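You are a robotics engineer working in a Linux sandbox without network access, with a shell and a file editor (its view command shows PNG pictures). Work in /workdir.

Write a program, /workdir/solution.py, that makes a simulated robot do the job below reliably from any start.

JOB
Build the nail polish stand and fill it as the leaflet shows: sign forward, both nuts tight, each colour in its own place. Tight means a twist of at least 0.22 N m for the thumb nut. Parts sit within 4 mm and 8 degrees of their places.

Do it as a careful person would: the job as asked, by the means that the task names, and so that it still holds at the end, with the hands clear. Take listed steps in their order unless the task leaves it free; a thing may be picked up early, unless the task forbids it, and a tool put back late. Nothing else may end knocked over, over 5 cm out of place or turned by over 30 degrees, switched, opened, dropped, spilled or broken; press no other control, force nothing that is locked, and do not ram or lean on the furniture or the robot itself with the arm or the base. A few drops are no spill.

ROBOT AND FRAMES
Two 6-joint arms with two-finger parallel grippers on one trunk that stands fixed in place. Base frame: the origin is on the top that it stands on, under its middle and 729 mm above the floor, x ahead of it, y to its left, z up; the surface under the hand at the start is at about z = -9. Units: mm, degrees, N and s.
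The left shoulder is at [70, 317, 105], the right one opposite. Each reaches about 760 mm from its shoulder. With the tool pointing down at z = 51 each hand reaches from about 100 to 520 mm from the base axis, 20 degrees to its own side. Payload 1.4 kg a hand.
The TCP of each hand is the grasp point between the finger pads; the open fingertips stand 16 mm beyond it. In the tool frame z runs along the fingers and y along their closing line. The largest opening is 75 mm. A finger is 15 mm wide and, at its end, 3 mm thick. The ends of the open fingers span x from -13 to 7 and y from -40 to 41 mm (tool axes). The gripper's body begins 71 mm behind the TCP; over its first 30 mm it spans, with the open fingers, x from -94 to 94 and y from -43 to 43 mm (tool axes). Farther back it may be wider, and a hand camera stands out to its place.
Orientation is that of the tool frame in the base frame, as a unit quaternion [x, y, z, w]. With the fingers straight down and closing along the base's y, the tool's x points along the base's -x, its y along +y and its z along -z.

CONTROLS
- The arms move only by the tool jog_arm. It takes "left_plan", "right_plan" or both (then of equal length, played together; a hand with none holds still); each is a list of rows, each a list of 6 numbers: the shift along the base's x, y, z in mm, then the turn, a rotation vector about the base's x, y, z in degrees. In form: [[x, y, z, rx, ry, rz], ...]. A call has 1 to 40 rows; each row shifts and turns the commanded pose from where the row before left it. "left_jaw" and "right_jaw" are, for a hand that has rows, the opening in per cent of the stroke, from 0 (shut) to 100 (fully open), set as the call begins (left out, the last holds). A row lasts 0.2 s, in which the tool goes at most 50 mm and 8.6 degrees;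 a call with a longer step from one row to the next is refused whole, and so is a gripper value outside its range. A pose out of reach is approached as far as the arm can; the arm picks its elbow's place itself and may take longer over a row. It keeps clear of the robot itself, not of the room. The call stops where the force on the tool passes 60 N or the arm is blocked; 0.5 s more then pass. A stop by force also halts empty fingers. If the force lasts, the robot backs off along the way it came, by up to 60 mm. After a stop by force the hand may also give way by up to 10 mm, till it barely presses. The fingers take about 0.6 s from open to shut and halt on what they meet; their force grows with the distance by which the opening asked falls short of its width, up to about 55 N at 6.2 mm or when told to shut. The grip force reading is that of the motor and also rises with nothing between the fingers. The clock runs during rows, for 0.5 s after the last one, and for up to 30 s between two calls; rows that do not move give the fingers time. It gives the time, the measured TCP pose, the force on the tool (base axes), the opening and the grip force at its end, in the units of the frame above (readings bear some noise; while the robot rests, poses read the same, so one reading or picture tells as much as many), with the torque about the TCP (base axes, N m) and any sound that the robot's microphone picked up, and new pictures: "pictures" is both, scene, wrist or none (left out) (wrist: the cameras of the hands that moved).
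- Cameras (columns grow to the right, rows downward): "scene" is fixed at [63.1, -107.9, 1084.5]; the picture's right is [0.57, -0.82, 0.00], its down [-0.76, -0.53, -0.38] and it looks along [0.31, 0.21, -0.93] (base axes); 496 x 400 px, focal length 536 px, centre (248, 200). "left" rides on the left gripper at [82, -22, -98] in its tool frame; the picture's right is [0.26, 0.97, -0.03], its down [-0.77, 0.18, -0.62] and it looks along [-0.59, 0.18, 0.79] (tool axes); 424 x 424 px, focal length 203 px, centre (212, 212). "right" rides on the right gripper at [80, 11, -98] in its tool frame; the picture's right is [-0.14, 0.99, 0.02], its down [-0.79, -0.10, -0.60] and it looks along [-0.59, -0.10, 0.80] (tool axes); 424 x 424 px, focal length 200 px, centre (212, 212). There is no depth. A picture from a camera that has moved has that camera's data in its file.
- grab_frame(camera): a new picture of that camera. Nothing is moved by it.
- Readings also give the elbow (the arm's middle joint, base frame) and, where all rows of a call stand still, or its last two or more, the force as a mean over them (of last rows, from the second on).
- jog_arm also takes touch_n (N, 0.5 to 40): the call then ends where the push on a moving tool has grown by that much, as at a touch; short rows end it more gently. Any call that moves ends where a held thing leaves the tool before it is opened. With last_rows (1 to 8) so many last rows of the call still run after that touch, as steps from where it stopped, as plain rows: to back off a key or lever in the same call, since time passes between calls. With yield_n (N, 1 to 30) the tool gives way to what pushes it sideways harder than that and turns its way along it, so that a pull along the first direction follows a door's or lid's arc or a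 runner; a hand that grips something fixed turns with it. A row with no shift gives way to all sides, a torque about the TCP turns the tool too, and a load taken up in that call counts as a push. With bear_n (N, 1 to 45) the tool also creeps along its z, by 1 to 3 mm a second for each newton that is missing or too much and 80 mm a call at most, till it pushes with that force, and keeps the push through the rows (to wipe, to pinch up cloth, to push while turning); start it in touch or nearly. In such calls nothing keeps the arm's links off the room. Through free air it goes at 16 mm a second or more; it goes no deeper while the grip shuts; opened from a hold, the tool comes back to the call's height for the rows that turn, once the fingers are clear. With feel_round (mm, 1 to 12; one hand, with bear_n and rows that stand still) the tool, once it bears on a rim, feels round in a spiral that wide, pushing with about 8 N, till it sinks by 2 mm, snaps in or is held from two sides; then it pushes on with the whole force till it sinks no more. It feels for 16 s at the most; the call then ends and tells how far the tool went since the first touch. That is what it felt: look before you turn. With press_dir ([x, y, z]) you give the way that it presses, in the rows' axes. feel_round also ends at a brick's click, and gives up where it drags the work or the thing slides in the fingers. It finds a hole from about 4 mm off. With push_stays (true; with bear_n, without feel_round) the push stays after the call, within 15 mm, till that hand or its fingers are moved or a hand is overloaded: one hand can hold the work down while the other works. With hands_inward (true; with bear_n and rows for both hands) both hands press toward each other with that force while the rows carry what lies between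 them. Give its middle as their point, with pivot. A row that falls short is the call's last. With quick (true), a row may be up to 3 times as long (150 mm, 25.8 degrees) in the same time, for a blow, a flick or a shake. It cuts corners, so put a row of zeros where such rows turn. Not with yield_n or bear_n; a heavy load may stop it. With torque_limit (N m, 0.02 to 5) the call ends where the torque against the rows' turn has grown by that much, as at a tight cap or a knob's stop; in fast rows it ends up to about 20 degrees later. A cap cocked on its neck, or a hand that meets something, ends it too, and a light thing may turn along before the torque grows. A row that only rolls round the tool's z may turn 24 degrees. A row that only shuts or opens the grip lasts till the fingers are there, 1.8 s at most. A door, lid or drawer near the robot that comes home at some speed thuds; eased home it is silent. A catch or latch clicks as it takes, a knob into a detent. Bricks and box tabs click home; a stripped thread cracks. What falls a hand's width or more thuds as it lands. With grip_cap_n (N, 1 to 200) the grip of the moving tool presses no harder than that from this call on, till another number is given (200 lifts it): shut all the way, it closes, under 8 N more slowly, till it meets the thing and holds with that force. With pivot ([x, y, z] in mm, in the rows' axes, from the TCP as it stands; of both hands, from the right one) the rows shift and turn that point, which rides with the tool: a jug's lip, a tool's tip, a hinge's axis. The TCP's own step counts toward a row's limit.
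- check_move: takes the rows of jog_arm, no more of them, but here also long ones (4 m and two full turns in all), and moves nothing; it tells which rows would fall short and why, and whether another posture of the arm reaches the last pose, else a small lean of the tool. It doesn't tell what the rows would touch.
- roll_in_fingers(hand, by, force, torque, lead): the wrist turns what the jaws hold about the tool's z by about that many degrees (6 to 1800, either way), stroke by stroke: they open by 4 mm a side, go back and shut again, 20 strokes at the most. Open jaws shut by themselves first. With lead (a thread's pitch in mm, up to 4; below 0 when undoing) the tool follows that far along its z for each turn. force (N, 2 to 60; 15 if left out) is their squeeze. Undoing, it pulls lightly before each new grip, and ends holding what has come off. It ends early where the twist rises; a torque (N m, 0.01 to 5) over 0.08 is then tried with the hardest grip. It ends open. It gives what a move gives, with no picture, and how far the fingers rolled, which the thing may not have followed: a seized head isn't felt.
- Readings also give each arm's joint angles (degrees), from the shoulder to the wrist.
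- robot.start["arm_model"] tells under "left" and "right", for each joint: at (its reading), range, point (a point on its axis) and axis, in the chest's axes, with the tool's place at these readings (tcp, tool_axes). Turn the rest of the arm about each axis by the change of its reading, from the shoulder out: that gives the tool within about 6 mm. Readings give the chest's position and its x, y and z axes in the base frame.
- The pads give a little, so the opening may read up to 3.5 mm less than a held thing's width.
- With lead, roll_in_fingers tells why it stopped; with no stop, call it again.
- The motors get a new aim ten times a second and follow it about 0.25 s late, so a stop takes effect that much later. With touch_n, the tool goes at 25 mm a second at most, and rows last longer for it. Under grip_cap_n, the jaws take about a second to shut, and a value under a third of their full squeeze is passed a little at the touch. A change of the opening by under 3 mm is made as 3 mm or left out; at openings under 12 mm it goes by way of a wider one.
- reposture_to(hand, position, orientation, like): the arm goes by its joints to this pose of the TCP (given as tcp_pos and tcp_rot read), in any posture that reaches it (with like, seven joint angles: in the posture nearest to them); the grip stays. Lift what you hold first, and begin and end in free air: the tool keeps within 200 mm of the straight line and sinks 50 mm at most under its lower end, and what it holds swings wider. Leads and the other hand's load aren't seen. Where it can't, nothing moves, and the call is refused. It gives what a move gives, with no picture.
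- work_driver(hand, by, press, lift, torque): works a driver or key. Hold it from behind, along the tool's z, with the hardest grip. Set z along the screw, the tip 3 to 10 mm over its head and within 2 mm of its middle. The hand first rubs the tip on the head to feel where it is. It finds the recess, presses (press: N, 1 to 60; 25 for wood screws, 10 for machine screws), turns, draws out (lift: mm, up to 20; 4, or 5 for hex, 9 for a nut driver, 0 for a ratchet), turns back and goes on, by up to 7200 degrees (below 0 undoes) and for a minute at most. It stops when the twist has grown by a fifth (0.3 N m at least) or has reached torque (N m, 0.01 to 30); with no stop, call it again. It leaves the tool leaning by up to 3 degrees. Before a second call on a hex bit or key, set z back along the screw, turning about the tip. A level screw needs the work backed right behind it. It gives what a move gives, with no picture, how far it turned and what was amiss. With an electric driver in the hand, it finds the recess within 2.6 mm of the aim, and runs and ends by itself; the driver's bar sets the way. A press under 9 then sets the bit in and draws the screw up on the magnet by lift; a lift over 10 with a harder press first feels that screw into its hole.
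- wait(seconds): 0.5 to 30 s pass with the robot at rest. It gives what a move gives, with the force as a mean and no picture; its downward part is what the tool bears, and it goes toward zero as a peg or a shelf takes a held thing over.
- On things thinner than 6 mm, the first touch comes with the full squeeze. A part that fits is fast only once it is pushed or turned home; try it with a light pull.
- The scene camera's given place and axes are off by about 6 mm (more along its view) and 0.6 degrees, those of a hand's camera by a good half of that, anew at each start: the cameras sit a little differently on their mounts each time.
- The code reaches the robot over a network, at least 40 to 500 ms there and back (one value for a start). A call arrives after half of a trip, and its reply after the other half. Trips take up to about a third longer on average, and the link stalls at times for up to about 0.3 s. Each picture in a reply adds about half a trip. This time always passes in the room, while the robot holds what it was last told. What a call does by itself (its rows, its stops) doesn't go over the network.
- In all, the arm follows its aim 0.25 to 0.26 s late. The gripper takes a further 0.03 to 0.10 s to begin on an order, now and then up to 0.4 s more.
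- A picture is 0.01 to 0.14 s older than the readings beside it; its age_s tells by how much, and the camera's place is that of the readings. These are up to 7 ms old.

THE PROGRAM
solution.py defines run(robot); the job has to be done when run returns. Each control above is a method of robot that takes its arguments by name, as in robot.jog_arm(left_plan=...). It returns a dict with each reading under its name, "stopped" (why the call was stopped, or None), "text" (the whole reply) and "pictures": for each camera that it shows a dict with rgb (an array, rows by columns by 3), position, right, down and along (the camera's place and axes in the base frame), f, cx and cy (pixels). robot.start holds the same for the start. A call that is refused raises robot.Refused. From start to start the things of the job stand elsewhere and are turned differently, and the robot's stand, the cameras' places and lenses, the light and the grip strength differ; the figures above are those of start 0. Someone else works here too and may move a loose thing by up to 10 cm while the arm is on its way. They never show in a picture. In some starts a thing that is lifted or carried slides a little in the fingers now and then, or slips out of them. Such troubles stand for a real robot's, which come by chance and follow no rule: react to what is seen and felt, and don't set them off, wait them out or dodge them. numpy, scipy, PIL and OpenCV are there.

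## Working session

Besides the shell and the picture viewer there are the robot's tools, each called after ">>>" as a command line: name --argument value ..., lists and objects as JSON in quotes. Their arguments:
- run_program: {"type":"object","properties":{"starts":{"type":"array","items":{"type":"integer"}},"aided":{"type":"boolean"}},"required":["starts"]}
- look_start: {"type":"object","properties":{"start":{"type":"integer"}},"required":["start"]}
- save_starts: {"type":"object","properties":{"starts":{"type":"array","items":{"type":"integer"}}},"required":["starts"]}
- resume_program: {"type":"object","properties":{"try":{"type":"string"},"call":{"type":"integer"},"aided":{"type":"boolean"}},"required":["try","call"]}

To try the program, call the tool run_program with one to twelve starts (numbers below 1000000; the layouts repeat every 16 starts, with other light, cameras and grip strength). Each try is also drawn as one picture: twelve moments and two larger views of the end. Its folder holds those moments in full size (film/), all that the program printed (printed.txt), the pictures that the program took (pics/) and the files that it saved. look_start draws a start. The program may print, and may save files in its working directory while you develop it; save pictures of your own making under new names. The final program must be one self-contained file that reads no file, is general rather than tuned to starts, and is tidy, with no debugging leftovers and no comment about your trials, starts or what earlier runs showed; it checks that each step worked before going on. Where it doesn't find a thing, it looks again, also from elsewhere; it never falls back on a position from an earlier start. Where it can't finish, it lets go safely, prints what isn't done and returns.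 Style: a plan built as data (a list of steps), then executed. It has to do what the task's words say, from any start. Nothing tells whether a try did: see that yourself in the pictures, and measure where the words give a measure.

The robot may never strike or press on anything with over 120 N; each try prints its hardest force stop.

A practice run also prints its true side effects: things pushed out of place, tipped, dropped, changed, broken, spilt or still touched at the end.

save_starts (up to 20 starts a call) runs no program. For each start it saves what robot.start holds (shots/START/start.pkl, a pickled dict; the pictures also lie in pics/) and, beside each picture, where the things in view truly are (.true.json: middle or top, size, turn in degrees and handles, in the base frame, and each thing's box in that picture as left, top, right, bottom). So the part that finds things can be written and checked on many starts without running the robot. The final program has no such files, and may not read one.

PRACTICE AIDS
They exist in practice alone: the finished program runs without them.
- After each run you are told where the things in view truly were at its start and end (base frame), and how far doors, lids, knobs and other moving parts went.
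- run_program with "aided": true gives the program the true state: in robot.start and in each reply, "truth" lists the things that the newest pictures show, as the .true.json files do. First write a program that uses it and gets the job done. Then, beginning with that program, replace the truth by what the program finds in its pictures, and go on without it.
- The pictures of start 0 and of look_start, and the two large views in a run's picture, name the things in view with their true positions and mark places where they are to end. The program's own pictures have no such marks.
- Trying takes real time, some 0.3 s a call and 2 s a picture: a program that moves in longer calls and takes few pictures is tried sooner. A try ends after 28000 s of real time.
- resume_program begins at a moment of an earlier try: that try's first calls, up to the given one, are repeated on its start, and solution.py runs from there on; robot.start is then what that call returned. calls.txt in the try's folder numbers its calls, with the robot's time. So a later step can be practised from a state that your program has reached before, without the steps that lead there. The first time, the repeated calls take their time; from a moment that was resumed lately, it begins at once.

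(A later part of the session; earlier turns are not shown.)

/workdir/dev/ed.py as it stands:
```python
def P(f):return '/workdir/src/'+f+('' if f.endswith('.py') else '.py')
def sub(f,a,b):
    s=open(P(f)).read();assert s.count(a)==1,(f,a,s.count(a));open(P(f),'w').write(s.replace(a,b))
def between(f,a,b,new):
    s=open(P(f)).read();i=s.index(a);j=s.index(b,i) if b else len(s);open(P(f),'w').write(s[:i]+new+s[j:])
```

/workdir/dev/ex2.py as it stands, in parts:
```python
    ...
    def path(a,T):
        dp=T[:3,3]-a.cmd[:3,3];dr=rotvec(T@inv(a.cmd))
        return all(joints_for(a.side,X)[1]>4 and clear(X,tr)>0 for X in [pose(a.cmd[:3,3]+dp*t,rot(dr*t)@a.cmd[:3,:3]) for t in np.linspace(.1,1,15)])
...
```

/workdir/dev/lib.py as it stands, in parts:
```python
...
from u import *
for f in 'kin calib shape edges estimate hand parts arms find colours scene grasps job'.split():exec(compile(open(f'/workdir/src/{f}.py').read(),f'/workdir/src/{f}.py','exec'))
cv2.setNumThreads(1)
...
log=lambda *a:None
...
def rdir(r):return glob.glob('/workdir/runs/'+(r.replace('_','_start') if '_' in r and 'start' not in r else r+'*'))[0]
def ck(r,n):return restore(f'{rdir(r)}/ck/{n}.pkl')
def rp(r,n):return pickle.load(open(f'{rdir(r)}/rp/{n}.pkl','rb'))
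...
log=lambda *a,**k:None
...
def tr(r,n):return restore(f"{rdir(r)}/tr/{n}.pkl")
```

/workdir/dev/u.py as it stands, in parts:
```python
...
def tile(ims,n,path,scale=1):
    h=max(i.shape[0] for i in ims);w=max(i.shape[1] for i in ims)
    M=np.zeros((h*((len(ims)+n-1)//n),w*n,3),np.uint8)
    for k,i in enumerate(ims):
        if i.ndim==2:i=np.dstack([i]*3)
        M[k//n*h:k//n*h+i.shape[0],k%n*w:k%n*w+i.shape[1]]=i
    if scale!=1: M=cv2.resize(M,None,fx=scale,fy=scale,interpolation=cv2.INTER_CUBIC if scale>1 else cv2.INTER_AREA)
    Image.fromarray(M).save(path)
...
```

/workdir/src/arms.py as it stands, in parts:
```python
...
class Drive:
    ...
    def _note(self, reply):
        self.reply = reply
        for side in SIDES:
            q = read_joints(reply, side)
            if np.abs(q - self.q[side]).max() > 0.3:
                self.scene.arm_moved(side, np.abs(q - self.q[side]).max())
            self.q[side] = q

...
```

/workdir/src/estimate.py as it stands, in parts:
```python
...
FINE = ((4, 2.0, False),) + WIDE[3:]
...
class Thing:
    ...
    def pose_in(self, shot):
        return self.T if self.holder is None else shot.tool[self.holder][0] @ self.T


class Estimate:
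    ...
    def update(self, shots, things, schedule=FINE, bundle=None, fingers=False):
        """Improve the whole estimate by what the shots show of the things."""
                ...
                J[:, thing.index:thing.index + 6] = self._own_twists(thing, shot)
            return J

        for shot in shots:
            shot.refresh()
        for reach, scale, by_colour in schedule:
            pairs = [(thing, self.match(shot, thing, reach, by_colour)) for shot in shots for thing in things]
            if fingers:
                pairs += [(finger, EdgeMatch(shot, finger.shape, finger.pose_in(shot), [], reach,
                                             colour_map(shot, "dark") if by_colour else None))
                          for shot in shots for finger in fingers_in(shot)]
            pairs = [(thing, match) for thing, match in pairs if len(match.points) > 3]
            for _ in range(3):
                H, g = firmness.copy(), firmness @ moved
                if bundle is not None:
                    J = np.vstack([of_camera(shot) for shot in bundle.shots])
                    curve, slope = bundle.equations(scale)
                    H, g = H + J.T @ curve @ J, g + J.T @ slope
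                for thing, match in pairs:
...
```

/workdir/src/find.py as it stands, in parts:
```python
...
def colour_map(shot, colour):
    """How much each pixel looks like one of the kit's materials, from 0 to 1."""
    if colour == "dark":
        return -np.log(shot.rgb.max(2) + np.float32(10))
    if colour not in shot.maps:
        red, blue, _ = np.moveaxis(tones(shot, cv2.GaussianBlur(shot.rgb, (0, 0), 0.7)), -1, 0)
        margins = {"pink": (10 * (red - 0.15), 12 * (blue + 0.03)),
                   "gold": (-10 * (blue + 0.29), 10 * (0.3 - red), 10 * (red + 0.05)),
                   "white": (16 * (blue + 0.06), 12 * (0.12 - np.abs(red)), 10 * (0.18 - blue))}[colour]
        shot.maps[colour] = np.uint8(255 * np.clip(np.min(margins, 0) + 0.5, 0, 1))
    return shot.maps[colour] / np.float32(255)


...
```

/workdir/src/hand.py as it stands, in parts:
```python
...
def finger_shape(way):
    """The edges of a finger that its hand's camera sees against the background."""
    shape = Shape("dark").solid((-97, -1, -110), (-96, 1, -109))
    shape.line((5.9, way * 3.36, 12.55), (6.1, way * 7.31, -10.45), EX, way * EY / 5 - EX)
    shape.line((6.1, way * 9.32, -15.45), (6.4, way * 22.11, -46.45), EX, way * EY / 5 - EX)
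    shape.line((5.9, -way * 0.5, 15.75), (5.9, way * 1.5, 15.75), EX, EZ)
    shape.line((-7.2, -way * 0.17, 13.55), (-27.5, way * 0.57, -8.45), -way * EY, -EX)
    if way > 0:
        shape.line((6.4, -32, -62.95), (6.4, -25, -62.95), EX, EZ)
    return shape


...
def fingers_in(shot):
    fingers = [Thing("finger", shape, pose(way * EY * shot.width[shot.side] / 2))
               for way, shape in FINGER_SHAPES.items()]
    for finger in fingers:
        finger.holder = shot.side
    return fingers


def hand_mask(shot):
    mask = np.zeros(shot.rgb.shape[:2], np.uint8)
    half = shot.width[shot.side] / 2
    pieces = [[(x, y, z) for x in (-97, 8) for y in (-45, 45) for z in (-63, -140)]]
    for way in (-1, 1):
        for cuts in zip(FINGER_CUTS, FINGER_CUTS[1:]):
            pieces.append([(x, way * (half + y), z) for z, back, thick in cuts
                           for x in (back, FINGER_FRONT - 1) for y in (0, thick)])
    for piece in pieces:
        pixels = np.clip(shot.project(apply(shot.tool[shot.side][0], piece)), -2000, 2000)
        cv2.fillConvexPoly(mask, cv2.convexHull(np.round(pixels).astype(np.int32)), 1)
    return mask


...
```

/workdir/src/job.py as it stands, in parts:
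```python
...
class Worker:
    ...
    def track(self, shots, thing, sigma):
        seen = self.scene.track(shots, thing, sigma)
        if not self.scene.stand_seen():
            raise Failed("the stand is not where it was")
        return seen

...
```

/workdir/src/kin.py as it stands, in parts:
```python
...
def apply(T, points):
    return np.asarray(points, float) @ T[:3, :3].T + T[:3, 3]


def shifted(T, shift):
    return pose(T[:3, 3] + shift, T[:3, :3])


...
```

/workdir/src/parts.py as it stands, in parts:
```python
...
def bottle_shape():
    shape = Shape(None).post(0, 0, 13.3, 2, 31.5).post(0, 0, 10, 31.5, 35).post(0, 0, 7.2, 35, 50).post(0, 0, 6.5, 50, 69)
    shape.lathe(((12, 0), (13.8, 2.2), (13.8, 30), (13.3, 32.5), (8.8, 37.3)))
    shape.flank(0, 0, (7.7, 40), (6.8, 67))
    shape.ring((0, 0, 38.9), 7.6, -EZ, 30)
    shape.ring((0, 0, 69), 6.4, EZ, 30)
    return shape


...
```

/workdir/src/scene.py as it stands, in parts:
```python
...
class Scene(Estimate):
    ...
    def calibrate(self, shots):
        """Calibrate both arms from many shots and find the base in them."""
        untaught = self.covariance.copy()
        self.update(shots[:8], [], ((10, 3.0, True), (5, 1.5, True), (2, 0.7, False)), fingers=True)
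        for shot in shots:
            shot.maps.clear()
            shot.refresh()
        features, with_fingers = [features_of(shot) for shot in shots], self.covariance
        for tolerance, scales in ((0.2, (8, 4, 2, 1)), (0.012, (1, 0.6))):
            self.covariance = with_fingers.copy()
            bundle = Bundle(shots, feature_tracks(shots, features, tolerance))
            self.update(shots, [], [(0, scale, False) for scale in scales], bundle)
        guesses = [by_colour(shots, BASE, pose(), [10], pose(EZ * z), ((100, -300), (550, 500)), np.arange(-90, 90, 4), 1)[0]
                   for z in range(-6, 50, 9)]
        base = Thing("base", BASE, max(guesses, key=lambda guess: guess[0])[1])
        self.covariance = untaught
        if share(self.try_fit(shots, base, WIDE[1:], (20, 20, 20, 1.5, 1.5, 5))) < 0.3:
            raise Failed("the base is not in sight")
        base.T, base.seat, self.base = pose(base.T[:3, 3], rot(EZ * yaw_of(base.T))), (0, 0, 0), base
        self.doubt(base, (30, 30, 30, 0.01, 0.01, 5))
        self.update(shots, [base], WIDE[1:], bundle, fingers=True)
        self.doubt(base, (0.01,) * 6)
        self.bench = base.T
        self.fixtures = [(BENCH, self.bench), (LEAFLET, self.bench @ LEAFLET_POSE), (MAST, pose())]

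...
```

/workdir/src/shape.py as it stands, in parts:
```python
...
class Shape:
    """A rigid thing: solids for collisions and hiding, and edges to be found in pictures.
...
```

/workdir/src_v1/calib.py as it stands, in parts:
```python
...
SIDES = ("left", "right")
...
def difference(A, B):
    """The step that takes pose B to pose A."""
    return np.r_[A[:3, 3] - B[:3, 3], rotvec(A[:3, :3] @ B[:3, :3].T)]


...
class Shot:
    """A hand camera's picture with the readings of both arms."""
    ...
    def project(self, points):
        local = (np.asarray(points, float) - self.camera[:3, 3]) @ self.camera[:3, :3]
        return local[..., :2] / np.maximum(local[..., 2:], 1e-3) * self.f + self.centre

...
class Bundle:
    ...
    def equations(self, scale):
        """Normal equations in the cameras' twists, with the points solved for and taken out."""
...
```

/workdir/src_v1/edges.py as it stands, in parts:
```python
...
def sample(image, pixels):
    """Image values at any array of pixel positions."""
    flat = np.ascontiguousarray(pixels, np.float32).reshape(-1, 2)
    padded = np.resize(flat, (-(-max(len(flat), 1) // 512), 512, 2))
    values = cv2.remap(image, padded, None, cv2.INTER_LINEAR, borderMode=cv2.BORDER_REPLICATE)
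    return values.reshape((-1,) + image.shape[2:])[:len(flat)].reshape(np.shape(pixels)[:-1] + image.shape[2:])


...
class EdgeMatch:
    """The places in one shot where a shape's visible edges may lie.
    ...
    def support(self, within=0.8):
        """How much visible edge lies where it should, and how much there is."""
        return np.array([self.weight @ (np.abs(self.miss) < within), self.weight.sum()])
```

```bash
cd /workdir; cp -r src src_v2; df -h . | tail -1; cat dev/lg.sh; W=170 sh dev/lg.sh 029_133 -v -e found -e settle -e CHECK -e travel | head -90
```

```text
/dev/vda        252G   17G   65G  20% /
# lg.sh 017_101 [grep args]
d=$(ls -d /workdir/runs/$(echo $1 | sed 's/_\([0-9]\)/_start\1/; /_/!s/$/*/') | head -1); shift
if [ $# -eq 0 ]; then grep -v -e found -e travel -e settle -e ' track ' -e CHECKP -e '^  ' $d/log.txt; else grep "$@" $d/log.txt; fi | sed 's/np.float64//g; s/array//g; s/  */ /g; s/\[ /[/g; s/ \]/]/g' | cut -c1-${W:-170}
0 0 STEP find the parts
13 45 lettering -0.16 0.00
13 45 STEP fit the left side
13 45 hops [('right', (3.2), ([22., 0., 50.]), ([0.64, 0. , -0.77]), ([0., -100., 0.])), ('left', (2.7), ([22., 0., 50.]), ([0.64, 0. , -0.77]), ([0., 100., 0.]))]
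14 69 track side [-0.53 -0.3 1.36 -0.18 0.14 -0.12] 0.89 187.98
16 74 track side [-1.94 1.2 -0.1 -0.18 0.03 -0.37] 0.88 185.53
18 76 gripped 5.00 51.20 [-1.06 0.9 -0.55 0.12 0.15 0.11]
21 81 track side [-0.73 -2.76 0.49 -0.53 0.07 -0.02] 0.74 103.23
24 93 track side [-0.15 0.13 -0.02 -0.1 -0.11 0.] 0.78 123.63
25 95 track side [-0.59 -0.28 0.2 0.24 -0.42 -0.48] 0.75 123.75
26 98 track side [0.51 0.16 -0.36 -0.28 0.48 0.33] 0.75 127.06
26 98 peck [-2.54 -0.09 0.94] [0.3 0.52 0.13] [0. 0. 0. 0. 0. 0.] 4.00
27 101 track side [0.42 -0.08 -0.93 -0.08 0.79 0.06] 0.73 103.37
27 101 peck [-0.17 0.5 0.77] [0.31 0.58 0.47] [1.56 -0.28 0. -0.06 -0.1 -0.08] 5.50
28 105 track side [-0.26 0.06 -0.39 -0.08 0.01 -0.17] 0.77 125.78
28 105 peck [1.36 -0.75 0.7] [0.02 0.32 0.04] [1.59 -0.48 0. -0.09 -0.16 -0.26] 7.00
29 108 track side [0.49 -0.06 -1.81 0.03 1.72 0.24] 0.77 121.52
29 108 peck [0.59 0.8 0.7] [0.7 1.21 -0.44] [1.23 -0.17 0. -0.09 -0.19 -0.28] 8.50
30 111 track side [0.14 0.01 -2.05 -0.01 2.04 -0.33] 0.74 116.48
30 111 peck [0.66 0.03 0.82] [0.03 1.52 0.12] [1.01 -0.37 0. -0.16 -0.3 -0.14] 9
31 114 track side [0.4 -0.1 -2.17 0.43 1.59 -0.23] 0.69 95.68
31 114 peck [0.22 0.16 1.12] [-0.14 1.16 -0.18] [0.81 -0.34 0. -0.16 -0.44 -0.18] 9
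32 119 track side [-0.2 0.03 -1.48 -0.11 1.21 -0.09] 0.67 89.75
32 119 peck [1.51 0.12 1.18] [0.18 0.43 0.11] [0.74 -0.37 0. -0.15 -0.54 -0.13] 9
33 123 track side [0.51 -0.39 -2.16 0.36 2.63 -0.46] 0.69 81.27
33 123 peck [1.56 0.13 1.4] [0.19 1.57 0.17] [0.29 -0.32 0. -0.16 -0.58 -0.16] 9
34 128 track side [-0.69 0.14 -1.68 -0.16 0.91 0.15] 0.70 81.42
34 128 peck [1.28 0.13 1.69] [0.17 -0.09 0.11] [-0.18 -0.25 0. -0.18 -0.72 -0.21] 9
35 132 track side [0.33 -0.12 -1.5 -0.03 2.02 -0.09] 0.70 76.81
35 132 SLIP [-3.94 -2.63 -2.25 -0.29 13.55 -1.22]
35 132 FAILED the side slipped in the fingers
35 132 STEP fit the left side
36 136 hops [('right', (2.0), ([21.51, 2.69, 45.53]), ([0.8 , -0.01, -0.59]), ([0., -100., 0.])), ('left', (2.7), ([22., 0., 50.]), ([0.64, 0. , -0.77]), ([0., 100., -0.]
38 138 track side [0.3 0.55 -0.58 0.1 0.14 0.6] 0.69 84.91
39 141 track side [-0.17 -0.41 0.62 0.18 0. -0.29] 0.72 68.12
40 145 track side [-0.11 -0.11 0. 0.05 -0.01 -0.03] 0.77 101.86
40 145 peck [1.86 0.2 2.] [0.1 -0.02 0.03] [0. 0. 0. 0. 0. 0.] 4.00
41 148 track side [0.14 0. -1.03 -0.06 0.52 -0.27] 0.74 71.48
41 148 peck [0.86 0.58 2.14] [0.31 0.19 0.28] [-1.16 0.12 0. -0.02 0. -0.02] 5.50
42 152 track side [-0.04 -0.01 -0.58 -0.19 0.85 0.17] 0.82 98.47
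42 152 peck [0.96 0.76 2.11] [0.69 0.17 -0.13] [-1.53 -0.03 0. -0.05 -0.02 -0.13] 7.00
43 155 track side [-0.07 0.05 -1.17 -0.13 1.11 0.07] 0.75 94.61
43 155 peck [0.35 -0.04 2.07] [0.65 0.43 0.05] [-1.86 -0.2 0. -0.12 -0.03 -0.09] 8.50
44 158 track side [-0.07 0.13 -0.13 0.05 0.09 0.18] 0.89 90.51
44 158 peck [0.95 0.63 2.11] [0.37 -0.44 -0.23] [-1.96 -0.17 0. -0.18 -0.07 -0.1] 9
45 161 track side [0.25 -0.23 -1.42 0.31 1.04 -0.61] 0.79 84.83
45 161 peck [0.47 -0.41 1.8] [-0.57 0.41 -0.03] [-2.28 -0.29 0. -0.21 -0.03 -0.03] 9
46 164 track side [0.08 0.08 -0.75 -0.03 0.85 0.14] 0.86 75.39
46 164 peck [0.46 0.99 2.16] [0.61 0.32 0.08] [-2.39 -0.14 0. -0.16 -0.07 -0.02] 9
47 167 track side [-0.42 0.15 -0.28 -0.27 0.45 0.53] 0.86 86.50
47 167 peck [1.72 0.78 2.69] [1.01 -0.33 -0.11] [-2.59 -0.4 0. -0.21 -0.1 -0.05] 9
48 170 track side [-0. 0.05 -0.73 -0.06 0.76 0.05] 0.81 83.43
48 170 peck [1.06 0.88 2.75] [0.54 0.07 0.11] [-3.14 -0.53 0. -0.3 -0.07 -0.02] 9
49 173 track side [-0.05 -0.02 -0.51 -0. 0.51 -0.04] 0.87 80.47
49 173 peck [1.45 0.54 2.82] [0.44 -0.11 0.06] [-3.51 -0.72 0. -0.35 -0.07 -0.05] 9
49 173 FAILED the side does not go in
49 173 STEP fit the left side
50 175 hops [('right', (3.3), ([21.81, 2.98, 44.01]), ([0.86, -0.01, -0.5]), ([0., -100., 0.])), ('left', (2.7), ([22., 0., 50.]), ([0.64, 0. , -0.77]), ([0., 100., -0.])
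55 194 LOST side [0. 0. 0. 0. 0. 0.] 0.60 136.59
55 194 FAILED the side is not seen in the hand
55 194 STEP fit the left side
55 194 hops [('right', (3.3), ([21.8 , 2.98, 44.01]), ([0.86, -0.01, -0.5]), ([0., -100., 0.])), ('left', (2.7), ([22., 0., 50.]), ([0.64, 0. , -0.77]), ([0., 100., -0.])
57 198 LOST side [0. 0. 0. 0. 0. 0.] 0.60 148.80
57 198 FAILED the side is not seen in the hand
57 198 STEP fit the left side
57 198 hops [('right', (3.3), ([21.8 , 2.98, 44.01]), ([0.86, -0.01, -0.5]), ([0., -100., 0.])), ('left', (2.7), ([22., 0., 50.]), ([0.64, 0. , -0.77]), ([-0., 100., -0.]
59 202 LOST side [0. 0. 0. 0. 0. 0.] 0.60 145.96
59 202 FAILED the side is not seen in the hand
59 202 STEP fit the left side
59 202 hops [('right', (3.3), ([21.8 , 2.98, 44.01]), ([0.86, -0.01, -0.5]), ([0., -100., 0.])), ('left', (2.7), ([22., 0., 50.]), ([0.64, 0. , -0.77]), ([0., 100., -0.])
61 206 LOST side [0. 0. 0. 0. 0. 0.] 0.60 144.82
61 206 FAILED the side is not seen in the hand
61 206 STEP fit the left side
61 206 hops [('right', (3.3), ([21.79, 2.98, 44.01]), ([0.86, -0.01, -0.5]), ([0., -100., 0.])), ('left', (2.7), ([22., 0., 50.]), ([0.64, 0. , -0.77]), ([0., 100., -0.])
63 210 LOST side [0. 0. 0. 0. 0. 0.] 0.60 149.00
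63 210 FAILED the side is not seen in the hand
63 210 STEP take the hands clear
65 214 LOST side [0. 0. 0. 0. 0. 0.] 0.60 154.11
65 214 FAILED the side is not seen in the hand
65 214 STEP take the hands clear
67 218 LOST side [0. 0. 0. 0. 0. 0.] 0.60 151.99
67 218 FAILED the side is not seen in the hand
67 218 STEP take the hands clear
69 222 LOST side [0. 0. 0. 0. 0. 0.] 0.60 153.04
69 222 FAILED the side is not seen in the hand
```

```bash
cd /workdir/dev && cat ov.py; python ov.py 0.75 029_133 21 26 55
```

```text
import sys,glob,cv2,numpy as np
import os;os.system("rm -f /workdir/v/a.png")
from u import tile
ims=[];run=None
for n in sys.argv[2:]:
    if '_' in n:d=glob.glob('/workdir/runs/%s'%n.replace('_','_start'))[0];continue
    im=cv2.imread(d+'/ov/%04d.jpg'%int(n.rstrip('lr')))[...,::-1];im=[im[:520,k:k+848] for k in range(0,im.shape[1],848)] if 0 else [im[120:,k:k+848] for k in range(0,im.shape[1],848)]
    ims+=im[:1] if n[-1]=='l' else im[-1:] if n[-1]=='r' else im
tile(ims,1 if len(ims)==1 else 2 if len(ims)<=6 else 3,'/workdir/v/a.png',float(sys.argv[1]))
```

View /workdir/v/a.png

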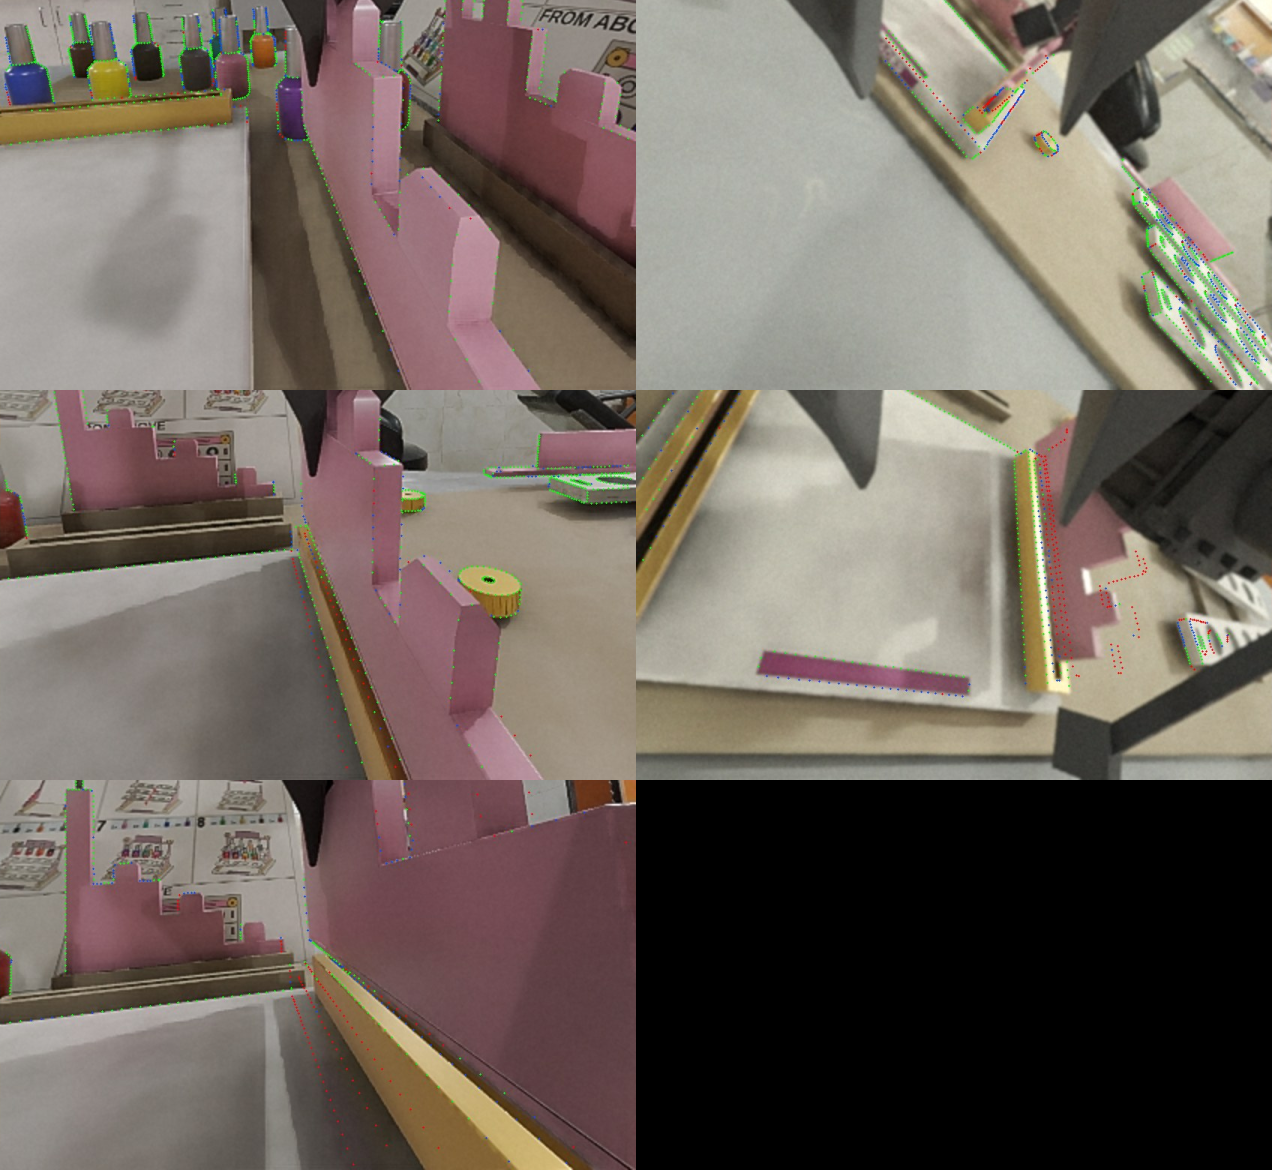

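```bash
cd /workdir/dev && cat > g1.py <<'EOF'
from lib import *
r='029_133'
E,S,t,sg=tr(r,21)
for s in SIDES:print(s,E.calibration[s].mount[:3,3].round(1),[ (k,np.round(v,1)) for k,v in vars(E.calibration[s]).items() if k in('values','x','state','p')])
print(vars(E.calibration['right']).keys())
ims=[]
for n in (14,16,21):
    E,S,t,sg=tr(r,n);v=S[0];E.track(S,t,sg)
    im=cv2.resize(v.rgb,None,fx=2,fy=2,interpolation=cv2.INTER_CUBIC)
    for th in fingers_in(v)+[t]:
        m=EdgeMatch(v,th.shape,th.pose_in(v),[],2,None);m.equations(th.pose_in(v),.6)
        for p,e in zip(m.pixels,m.miss):cv2.circle(im,tuple(np.round((p+.5)*2-.5).astype(int)),1,(0,255,0) if abs(e)<.5 else (0,80,255) if abs(e)<1 else (255,0,0),-1)
    ims.append(im[::-1,::-1][:,180:680])
tile(ims,3,'/workdir/v/a.png',1)
EOF
python g1.py; sed -n 1,75p ../src/calib.py
```

```text
left [ 81.8 -21.7 -94.2] []
right [ 77.2  21.2 -89.3] []
dict_keys(['side', 'joint', 'foot', 'mount', 'slack'])


# ---------------------------------------------------------------- where the hands truly are

SIDES = ("left", "right")
OTHER = {"left": "right", "right": "left"}
LINK_MASSES = ((1, (0, 0, 130), 1.47), (2, (120, 0, 55), 0.98), (3, (55, 0, -60), 0.47),
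               (4, (0, 0, -35), 0.4), (5, (0, 0, -90), 0.6))
READING_WEIGHTS = np.array([0.25, 0.25, 0.25, 0.7, 0.7, 0.7])
# The joint errors that the calibration leaves, and the share of them that outlasts a small move.
SLACK_SIGMA = np.array([0.3, 0.2, 0.15, 0.17, 0.18, 0.2])
SLACK_KEPT = np.array([0.85, 0.95, 0.95, 0.9, 0.7, 0.6])


def cross(a, b):
    a, b = np.asarray(a, float), np.asarray(b, float)
    return a[..., [1, 2, 0]] * b[..., [2, 0, 1]] - a[..., [2, 0, 1]] * b[..., [1, 2, 0]]


def nudged(T, step):
    """A pose shifted and turned about its own origin."""
    return pose(T[:3, 3] + step[:3], rot(step[3:]) @ T[:3, :3])


def difference(A, B):
    """The step that takes pose B to pose A."""
    return np.r_[A[:3, 3] - B[:3, 3], rotvec(A[:3, :3] @ B[:3, :3].T)]


def twists(centre, axes=np.eye(3)):
    """Twists about the base origin (columns) of shifts along the axes and turns about centre."""
    J = np.zeros((6, 6))
    J[:3, :3] = axes
    J[3:, 3:] = np.radians(axes)
    J[:3, 3:] = cross(centre, J[3:, 3:].T).T
    return J


def read_pose(reply, side):
    return pose(reply[side + "_tcp_pos"], Rotation.from_quat(reply[side + "_tcp_rot"]).as_matrix())


def read_joints(reply, side):
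    """The joint angles that best agree with their own readings and with the tool's."""
    q = (np.delete(reply[side + "_joint angles"], 2) - JOINT_ZERO) * JOINT_SIGN[side]
    T = chain(side, q)[-1]
    J = np.array([difference(chain(side, q + turn)[-1], T) for turn in np.eye(6)]).T * READING_WEIGHTS[:, None]
    return q + np.linalg.solve(J.T @ J + np.eye(6), J.T @ (difference(read_pose(reply, side), T) * READING_WEIGHTS))


def camera_pose(picture):
    U, _, V = np.linalg.svd(np.array([picture["right"], picture["down"], picture["along"]], float).T)
    return pose(picture["position"], U @ V)


class Calibration:
    """An arm's errors: joint zeros, sag and play under its own weight, its foot and its camera's mount."""

    SIGMA = np.array([1.0, 1.0, 1.0, 2.5, 2.5, 2.5, 0.03, 0.04, 0.15, 0.25, 0.12, 0.12, 0.12, 0.08,
                      10, 10, 10, 0.3, 0.3, 0.1, 3, 3, 3, 0.25, 0.25, 0.25])

    def __init__(self, side, start):
        self.side = side
        self.joint = np.r_[np.zeros(6), 0.055, 0.06, 0.38, 0.45, 0.15, 0.15, 0.15, 0.07]
        self.foot = pose(ARM_FOOT[side])
        self.mount = inv(read_pose(start, side)) @ camera_pose(start["pictures"][side])
        self.slack = np.zeros(6)

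    def step(self, change):
        self.joint = self.joint + change[:14]
        self.foot = nudged(self.foot, change[14:20])
        self.mount = nudged(self.mount, change[20:])

    def _terms(self, q):
        frames = chain(self.side, q)
```

View /workdir/v/a.png

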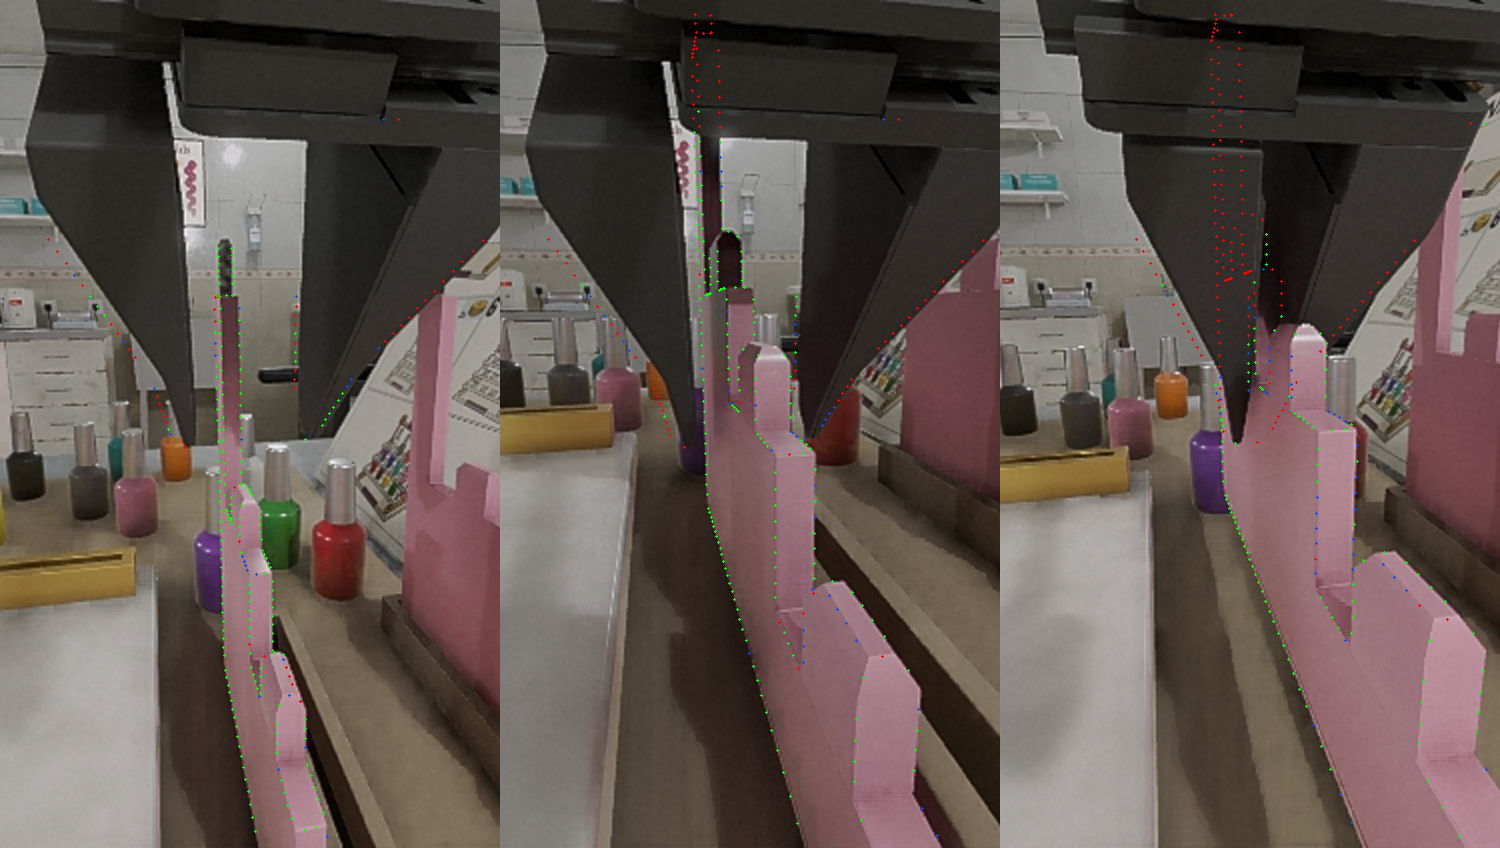

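```bash
cd /workdir/dev && cat > g1.py <<'EOF'
from lib import *
def fdraw(v):
    im=cv2.resize(v.rgb,None,fx=2,fy=2,interpolation=cv2.INTER_CUBIC);su=0
    for th in fingers_in(v):
        m=EdgeMatch(v,th.shape,th.pose_in(v),[],2,None)
        if not len(m.points):continue
        m.equations(th.pose_in(v),.6);su=su+m.support()
        for p,e in zip(m.pixels,m.miss):cv2.circle(im,tuple(np.round((p+.5)*2-.5).astype(int)),1,(0,255,0) if abs(e)<.5 else (0,80,255) if abs(e)<1 else (255,0,0),-1)
    return im[::-1,::-1],su
if __name__=='__main__':
  for d in sorted(glob.glob('/workdir/runs/029*')):
    r=d.split('/')[-1];L=sorted(int(f[:-4]) for f in os.listdir(d+'/ck'))
    E0=ck(r,0)[0].scene;out=[]
    for n in (L[1],L[-1]):
      E=ck(r,n)[0].scene
      for s in SIDES:
        su=sum(fdraw(Shot(rp(r,k),s,E.calibration))[1] for k in (3,6,9));out.append('%s %s %.2f'%(s[0],difference(E.calibration[s].mount,E0.calibration[s].mount)[:3].round(1),su[0]/su[1]))
    print(r[-3:],*out)
EOF
python g1.py
```

```text
128 l [ 1.3  1.  -3. ] 0.91 r [-5.3 -1.4 -1.5] 0.92 l [ 1.3  1.1 -3.1] 0.91 r [-5.2 -1.6 -1.7] 0.94
129 l [-0.8  2.2  2.2] 0.96 r [ 4.6 -2.8  0.6] 0.88 l [-0.7  2.4  2.1] 0.96 r [ 4.6 -2.9  0.2] 0.92
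132 l [-0.2  1.8  4.6] 0.95 r [ 0.4 -1.7  2.2] 0.94 l [-0.2  1.8  4.5] 0.94 r [ 0.3 -1.7  2. ] 0.93
133 l [-0.9 -0.1  1.3] 0.83 r [-1.2  0.2  4.1] 0.60 l [-0.8  0.   1.4] 0.82 r [-1.   0.3  4.2] 0.62
136 l [ 0.6  1.  -1.4] 0.92 r [ 5.5 -2.7  0.8] 0.95 l [ 0.6  1.1 -1.4] 0.91 r [ 5.4 -2.6  0.7] 0.94
137 l [-0.4 -3.   3. ] 0.96 r [-0.  -1.1 -3.9] 0.89 l [-0.4 -3.1  3. ] 0.97 r [-0.  -1.  -4.2] 0.89
138 l [-0.2  0.5  4.3] 0.97 r [ 2.3 -0.7 -6. ] 0.96 l [-0.3  0.5  4.2] 0.96 r [ 2.2 -0.6 -6.3] 0.96
139 l [ 0.5  3.8 -1. ] 0.97 r [1.6 0.5 3.7] 0.84 l [ 0.6  4.  -1. ] 0.98 r [1.6 0.6 3.4] 0.86
140 l [0.1 0.2 3.2] 0.93 r [ 1.7 -4.9  1. ] 0.40 l [0.1 0.2 3.1] 0.94 r [ 3.3 -5.7  0. ] 0.39
141 l [0.7 0.6 6.2] 0.98 r [-4.2  1.4  1.4] 0.94 l [0.8 0.7 6.2] 0.98 r [-4.3  1.7  1.5] 0.93
142 l [-0.3  1.4  3.5] 0.98 r [-0.2 -1.9  0.9] 0.92 l [-0.4  1.3  3.5] 0.99 r [-0.1 -2.   0.8] 0.91
143 l [-2.2  1.9  3.8] 0.97 r [-2.2 -1.5  7.1] 0.95 l [-2.2  2.   3.7] 0.95 r [-2.3 -1.6  7. ] 0.95
```

```bash
cd /workdir/dev && sed -n 1,100p ../src/edges.py
```

```text
# ---------------------------------------------------------------- edges in pictures

def sample(image, pixels):
    """Image values at any array of pixel positions."""
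    flat = np.ascontiguousarray(pixels, np.float32).reshape(-1, 2)
    padded = np.resize(flat, (-(-max(len(flat), 1) // 512), 512, 2))
    values = cv2.remap(image, padded, None, cv2.INTER_LINEAR, borderMode=cv2.BORDER_REPLICATE)
    return values.reshape((-1,) + image.shape[2:])[:len(flat)].reshape(np.shape(pixels)[:-1] + image.shape[2:])


def hidden(eye, points, things, shrink=0.25):
    """Whether any of the (shape, pose) pairs stands between the eye and each point."""
    result = np.zeros(len(points), bool)
    ray = points - eye
    square = (ray ** 2).sum(1)
    for shape, T in things:
        toward = apply(T, shape.centre) - eye
        along = np.clip(ray @ toward / square, 0, 1)
        close = ~result & (((along[:, None] * ray - toward) ** 2).sum(1) < (shape.radius - shrink) ** 2)
        if close.any():
            back = inv(T)
            result[close] = shape.hides(apply(back, eye), apply(back, points[close]), shrink)
    return result


class EdgeMatch:
    """The places in one shot where a shape's visible edges may lie.

    With a colour map only the outline is sought, where that map falls off; without one,
    every edge is sought where the picture changes.
    """

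    def __init__(self, shot, shape, T, others, reach, colour_map=None, free=None, border=3):
        self.shot = shot
        eye = apply(inv(T), shot.camera[:3, 3])
        edges = shape.edges_from(eye)
        view = eye - edges[:, :3]
        distance = np.linalg.norm(view, axis=1, keepdims=True)
        facing = np.einsum("nki,ni->nk", edges[:, 6:12].reshape(-1, 2, 3), view / distance)
        breadth = facing * edges[:, 12:14] * shot.f / distance
        is_outline = facing.min(1) <= 0
        keep = np.where(is_outline, breadth.max(1) > 1.5, (breadth.min(1) > 2.2) & (colour_map is None))
        points = apply(T, edges[:, :3])
        pixels = shot.project(points)
        keep &= shot.inside(pixels, border)
        if free is not None:
            keep[keep] = sample(free, pixels[keep]) > 0.9
        keep[keep] = ~hidden(shot.camera[:3, 3], points[keep], [(shape, T)])
        keep[keep] = ~hidden(shot.camera[:3, 3], points[keep], others)
        edges, points, pixels, is_outline = edges[keep], points[keep], pixels[keep], is_outline[keep]
        along = shot.project(points + edges[:, 3:6] @ T[:3, :3].T * 0.1) - pixels
        stretch = np.linalg.norm(along, axis=1, keepdims=True) + 1e-9
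        along = along / stretch
        normal = along[:, ::-1] * (1, -1)
        outward = shot.project(points + (edges[:, 6:9] + edges[:, 9:12]) @ T[:3, :3].T * 0.1) - pixels
        normal *= np.where((normal * outward).sum(1) < 0, -1, 1)[:, None]
        self.points, self.pixels, self.normal, self.is_outline = edges[:, :3], pixels, normal, is_outline
        self.weight = np.minimum(1.0, edges[:, 14] * stretch[:, 0] / 0.3)
        self.miss = np.full(len(edges), 99.0)
        if len(edges) and reach:
            self._search(along, reach, colour_map, free)

    def _search(self, along, reach, colour_map, free):
        step = 0.5 if colour_map is None else 1.0
        offsets = np.arange(-reach - 2 * step, reach + 2.1 * step, step)
        track = self.pixels[:, None] + offsets[:, None] * self.normal[:, None]
        spots = track + np.array([-1.0, 0, 1.0])[:, None, None, None] * along[:, None]
        if colour_map is None:
            profile = sample(self.shot.rgb, spots).astype(np.float32).mean(0)
            strength = np.linalg.norm(profile[:, 2:] - profile[:, :-2], axis=2) / 30
        else:
            profile = sample(colour_map, spots).mean(0)
            strength = (profile[:, :-2] - profile[:, 2:]) * 2
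        left, middle, right = strength[:, :-2], strength[:, 1:-1], strength[:, 2:]
        peak = np.where((middle > left) & (middle >= right) & (middle > 0.2), middle, 0)
        if free is not None:
            peak = peak * (sample(free, track[:, 2:-2]) > 0.5)
        place = offsets[2:-2] + step * (right - left) / np.maximum(2 * (2 * middle - left - right), 1e-6)
        best = np.argsort(-peak, axis=1)[:, :3]
        self.strength = np.take_along_axis(peak, best, 1)
        self.found = np.where(self.strength > 0, np.take_along_axis(place, best, 1), 999)

    def equations(self, T, scale):
        """Normal equations in the twist of the shape against the camera."""
        camera = self.shot.camera
        points = apply(T, self.points)
        pixels = self.shot.project(points)
        misses = ((pixels - self.pixels) * self.normal).sum(1)[:, None] - self.found
        merit = np.sqrt(self.strength) / (1 + (misses / scale / 2) ** 2)
        pick = np.arange(len(points)), merit.argmax(1)
        self.miss = misses[pick]
        weight = self.weight * np.minimum(self.strength[pick], 1) / (1 + (self.miss / scale) ** 2) ** 2 / scale ** 2
        depth = (points - camera[:3, 3]) @ camera[:3, 2]
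        slope = np.c_[self.normal * self.shot.f, -((pixels - self.shot.centre) * self.normal).sum(1)]
        slope = slope @ camera[:3, :3].T / depth[:, None]
        J = np.c_[slope, cross(points, slope), self.is_outline, self.normal]
        H, g = J.T @ (weight[:, None] * J), J.T @ (weight * self.miss)
        bias = H[:6, 6:] @ np.linalg.inv(H[6:, 6:] + np.diag(1 / (np.array([0.35, 0.12, 0.12]) * scale) ** 2))
```

```bash
cd /workdir/dev && python - <<'EOF'
from ed import *
sub('hand','''def hand_mask(shot):''','''def mount_shift(shots):
    """How far a hand's camera sits from its given place: its fingers stay dark while the background changes."""
    shot, tool = shots[0], shots[0].tool[shots[0].side][0]
    light = cv2.GaussianBlur(np.log(np.mean([shot.rgb.max(2) for shot in shots], 0, np.float32) + 10), (0, 0), 0.7)
    shifts, scores = np.array(list(itertools.product(np.arange(-12, 12.1, 0.75), repeat=3))), 0
    for finger in fingers_in(shot):
        edges = EdgeMatch(shot, finger.shape, finger.pose_in(shot), [], 0)
        for point, normal in zip(apply(finger.pose_in(shot), edges.points), edges.normal):
            pixels = shot.project(point - shifts @ tool[:3, :3].T)
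            scores += np.tanh(2 * (sample(light, pixels + 1.5 * normal) - sample(light, pixels - 1.5 * normal)))
    return shifts[scores.argmax()]


def hand_mask(shot):''')
sub('scene','''        self.update(shots[:8], [], ((10, 3.0, True), (5, 1.5, True), (2, 0.7, False)), fingers=True)
''','''        for side, calibration in self.calibration.items():
            calibration.mount = shifted(calibration.mount, mount_shift([shot for shot in shots if shot.side == side]))
        self.update(shots[:8], [], FINE[1:], fingers=True)
''')
between('estimate','''                pairs += [(finger, EdgeMatch''','''                          for shot in shots for finger''','''                pairs += [(finger, EdgeMatch(shot, finger.shape, finger.pose_in(shot), [], 2))
''')
between('find','''    if colour == "dark":''','''    if colour not in shot.maps''','')
sub('hand','Shape("dark")','Shape(None)')
EOF
cat > g2.py <<'EOF'
from g1 import *
import lib
class Fake:
    Refused=Exception
    def __init__(s,L):s.start=L[0];s.L=iter(L[1:])
    def jog_arm(s,**k):return next(s.L)
for r in sys.argv[1:]:
    w=ck(r,0)[0];E=w.scene;M={s:E.calibration[s].mount for s in SIDES};S=[]
    for n in range(1,15):
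        if os.path.exists(rdir(r)+'/rp/%d.pkl'%n) and len(S)<24:
            d=rp(r,n);w.drive._note(d);S+=[Shot(d,s,E.calibration) for s in SIDES]
    first={s:mount_shift([v for v in S if v.side==s]) for s in SIDES}
    E.calibrate(S);o=[]
    for s in SIDES:
        su=sum(fdraw(v)[1] for v in S if v.side==s);o.append('%s %s %s %.2f'%(s[0],first[s],difference(E.calibration[s].mount,M[s]).round(1),su[0]/su[1]))
    print(r,*o,flush=True)
EOF
(python g2.py 029_128 029_129 029_132 029_133 029_136 029_137 >/tmp/a.txt 2>&1 & python g2.py 029_138 029_139 029_140 029_141 029_142 029_143 > /tmp/b.txt 2>&1; wait); cat /tmp/a.txt /tmp/b.txt
```

```text
029_128 l [ 0.75  0.75 -3.  ] [ 1.3  0.9 -3.   0.1 -0.3  0. ] 0.90 r [-5.25 -0.75 -1.5 ] [-5.3 -1.3 -1.5 -0.2 -0.1 -0.1] 0.90
029_129 l [-0.75  2.25  2.25] [-0.6  2.3  2.3  0.3 -0.3 -0.2] 0.99 r [ 3.75 -3.    2.25] [ 4.6 -2.8  0.6 -0.1 -0.2  0. ] 0.87
029_132 l [0.  1.5 4.5] [-0.1  2.   4.7  0.2 -0.1  0.1] 0.95 r [ 0.75 -3.    2.25] [ 0.4 -1.8  2.3  0.2  0.   0.4] 0.94
029_133 l [-0.75  0.    0.75] [-0.8 -0.   1.4 -0.1 -0.3 -0. ] 0.85 r [2.25 3.75 0.75] [ 2.5  3.9  0.   0.2 -0.  -0.1] 0.95
029_136 l [ 0.75  1.5  -0.75] [ 0.6  1.  -1.3  0.   0.  -0.2] 0.89 r [ 4.5 -3.   1.5] [ 5.4 -2.3  0.9 -0.3 -0.5  0.3] 0.93
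029_137 l [ 0.   -2.25  3.  ] [-0.2 -2.8  3.1 -0.2  0.1 -0.1] 0.97 r [-0.75 -2.25 -3.  ] [ 0.1 -1.2 -3.9  0.4 -0.4  0. ] 0.91
029_138 l [-0.75  0.    4.5 ] [-0.1  0.5  4.3  0.2 -0.3  0.2] 0.98 r [ 2.25 -0.75 -6.  ] [ 2.3 -0.7 -6.   0.  -0.1  0.1] 0.96
029_139 l [ 0.    3.75 -1.5 ] [ 0.6  3.9 -0.9  0.2 -0.5 -0.2] 0.98 r [1.5 1.5 4.5] [ 1.6  0.6  3.6 -0.5  0.1 -0. ] 0.89
029_140 l [0.   0.   3.75] [ 0.2  0.1  3.3  0.3 -0.2 -0.1] 0.93 r [ 3.75 -6.    0.75] [ 4.3 -5.5  0.2  0.  -0.2  0.1] 0.89
029_141 l [0.75 0.75 6.  ] [ 0.8  0.6  6.2 -0.2 -0.2  0.1] 0.96 r [-4.5   1.5   2.25] [-4.2  1.6  1.4 -0.1 -0.1 -0. ] 0.91
029_142 l [0.   0.75 3.75] [-0.1  1.5  3.6  0.2  0.1  0.3] 0.98 r [-0.75 -2.25  1.5 ] [-0.2 -1.7  0.9  0.4 -0.2  0. ] 0.87
029_143 l [-2.25  2.25  4.5 ] [-2.1  2.   3.8  0.1  0.1 -0.1] 0.97 r [-2.25 -2.25  8.25] [-2.1 -1.5  7.1 -0.1  0.1  0.2] 0.94
```

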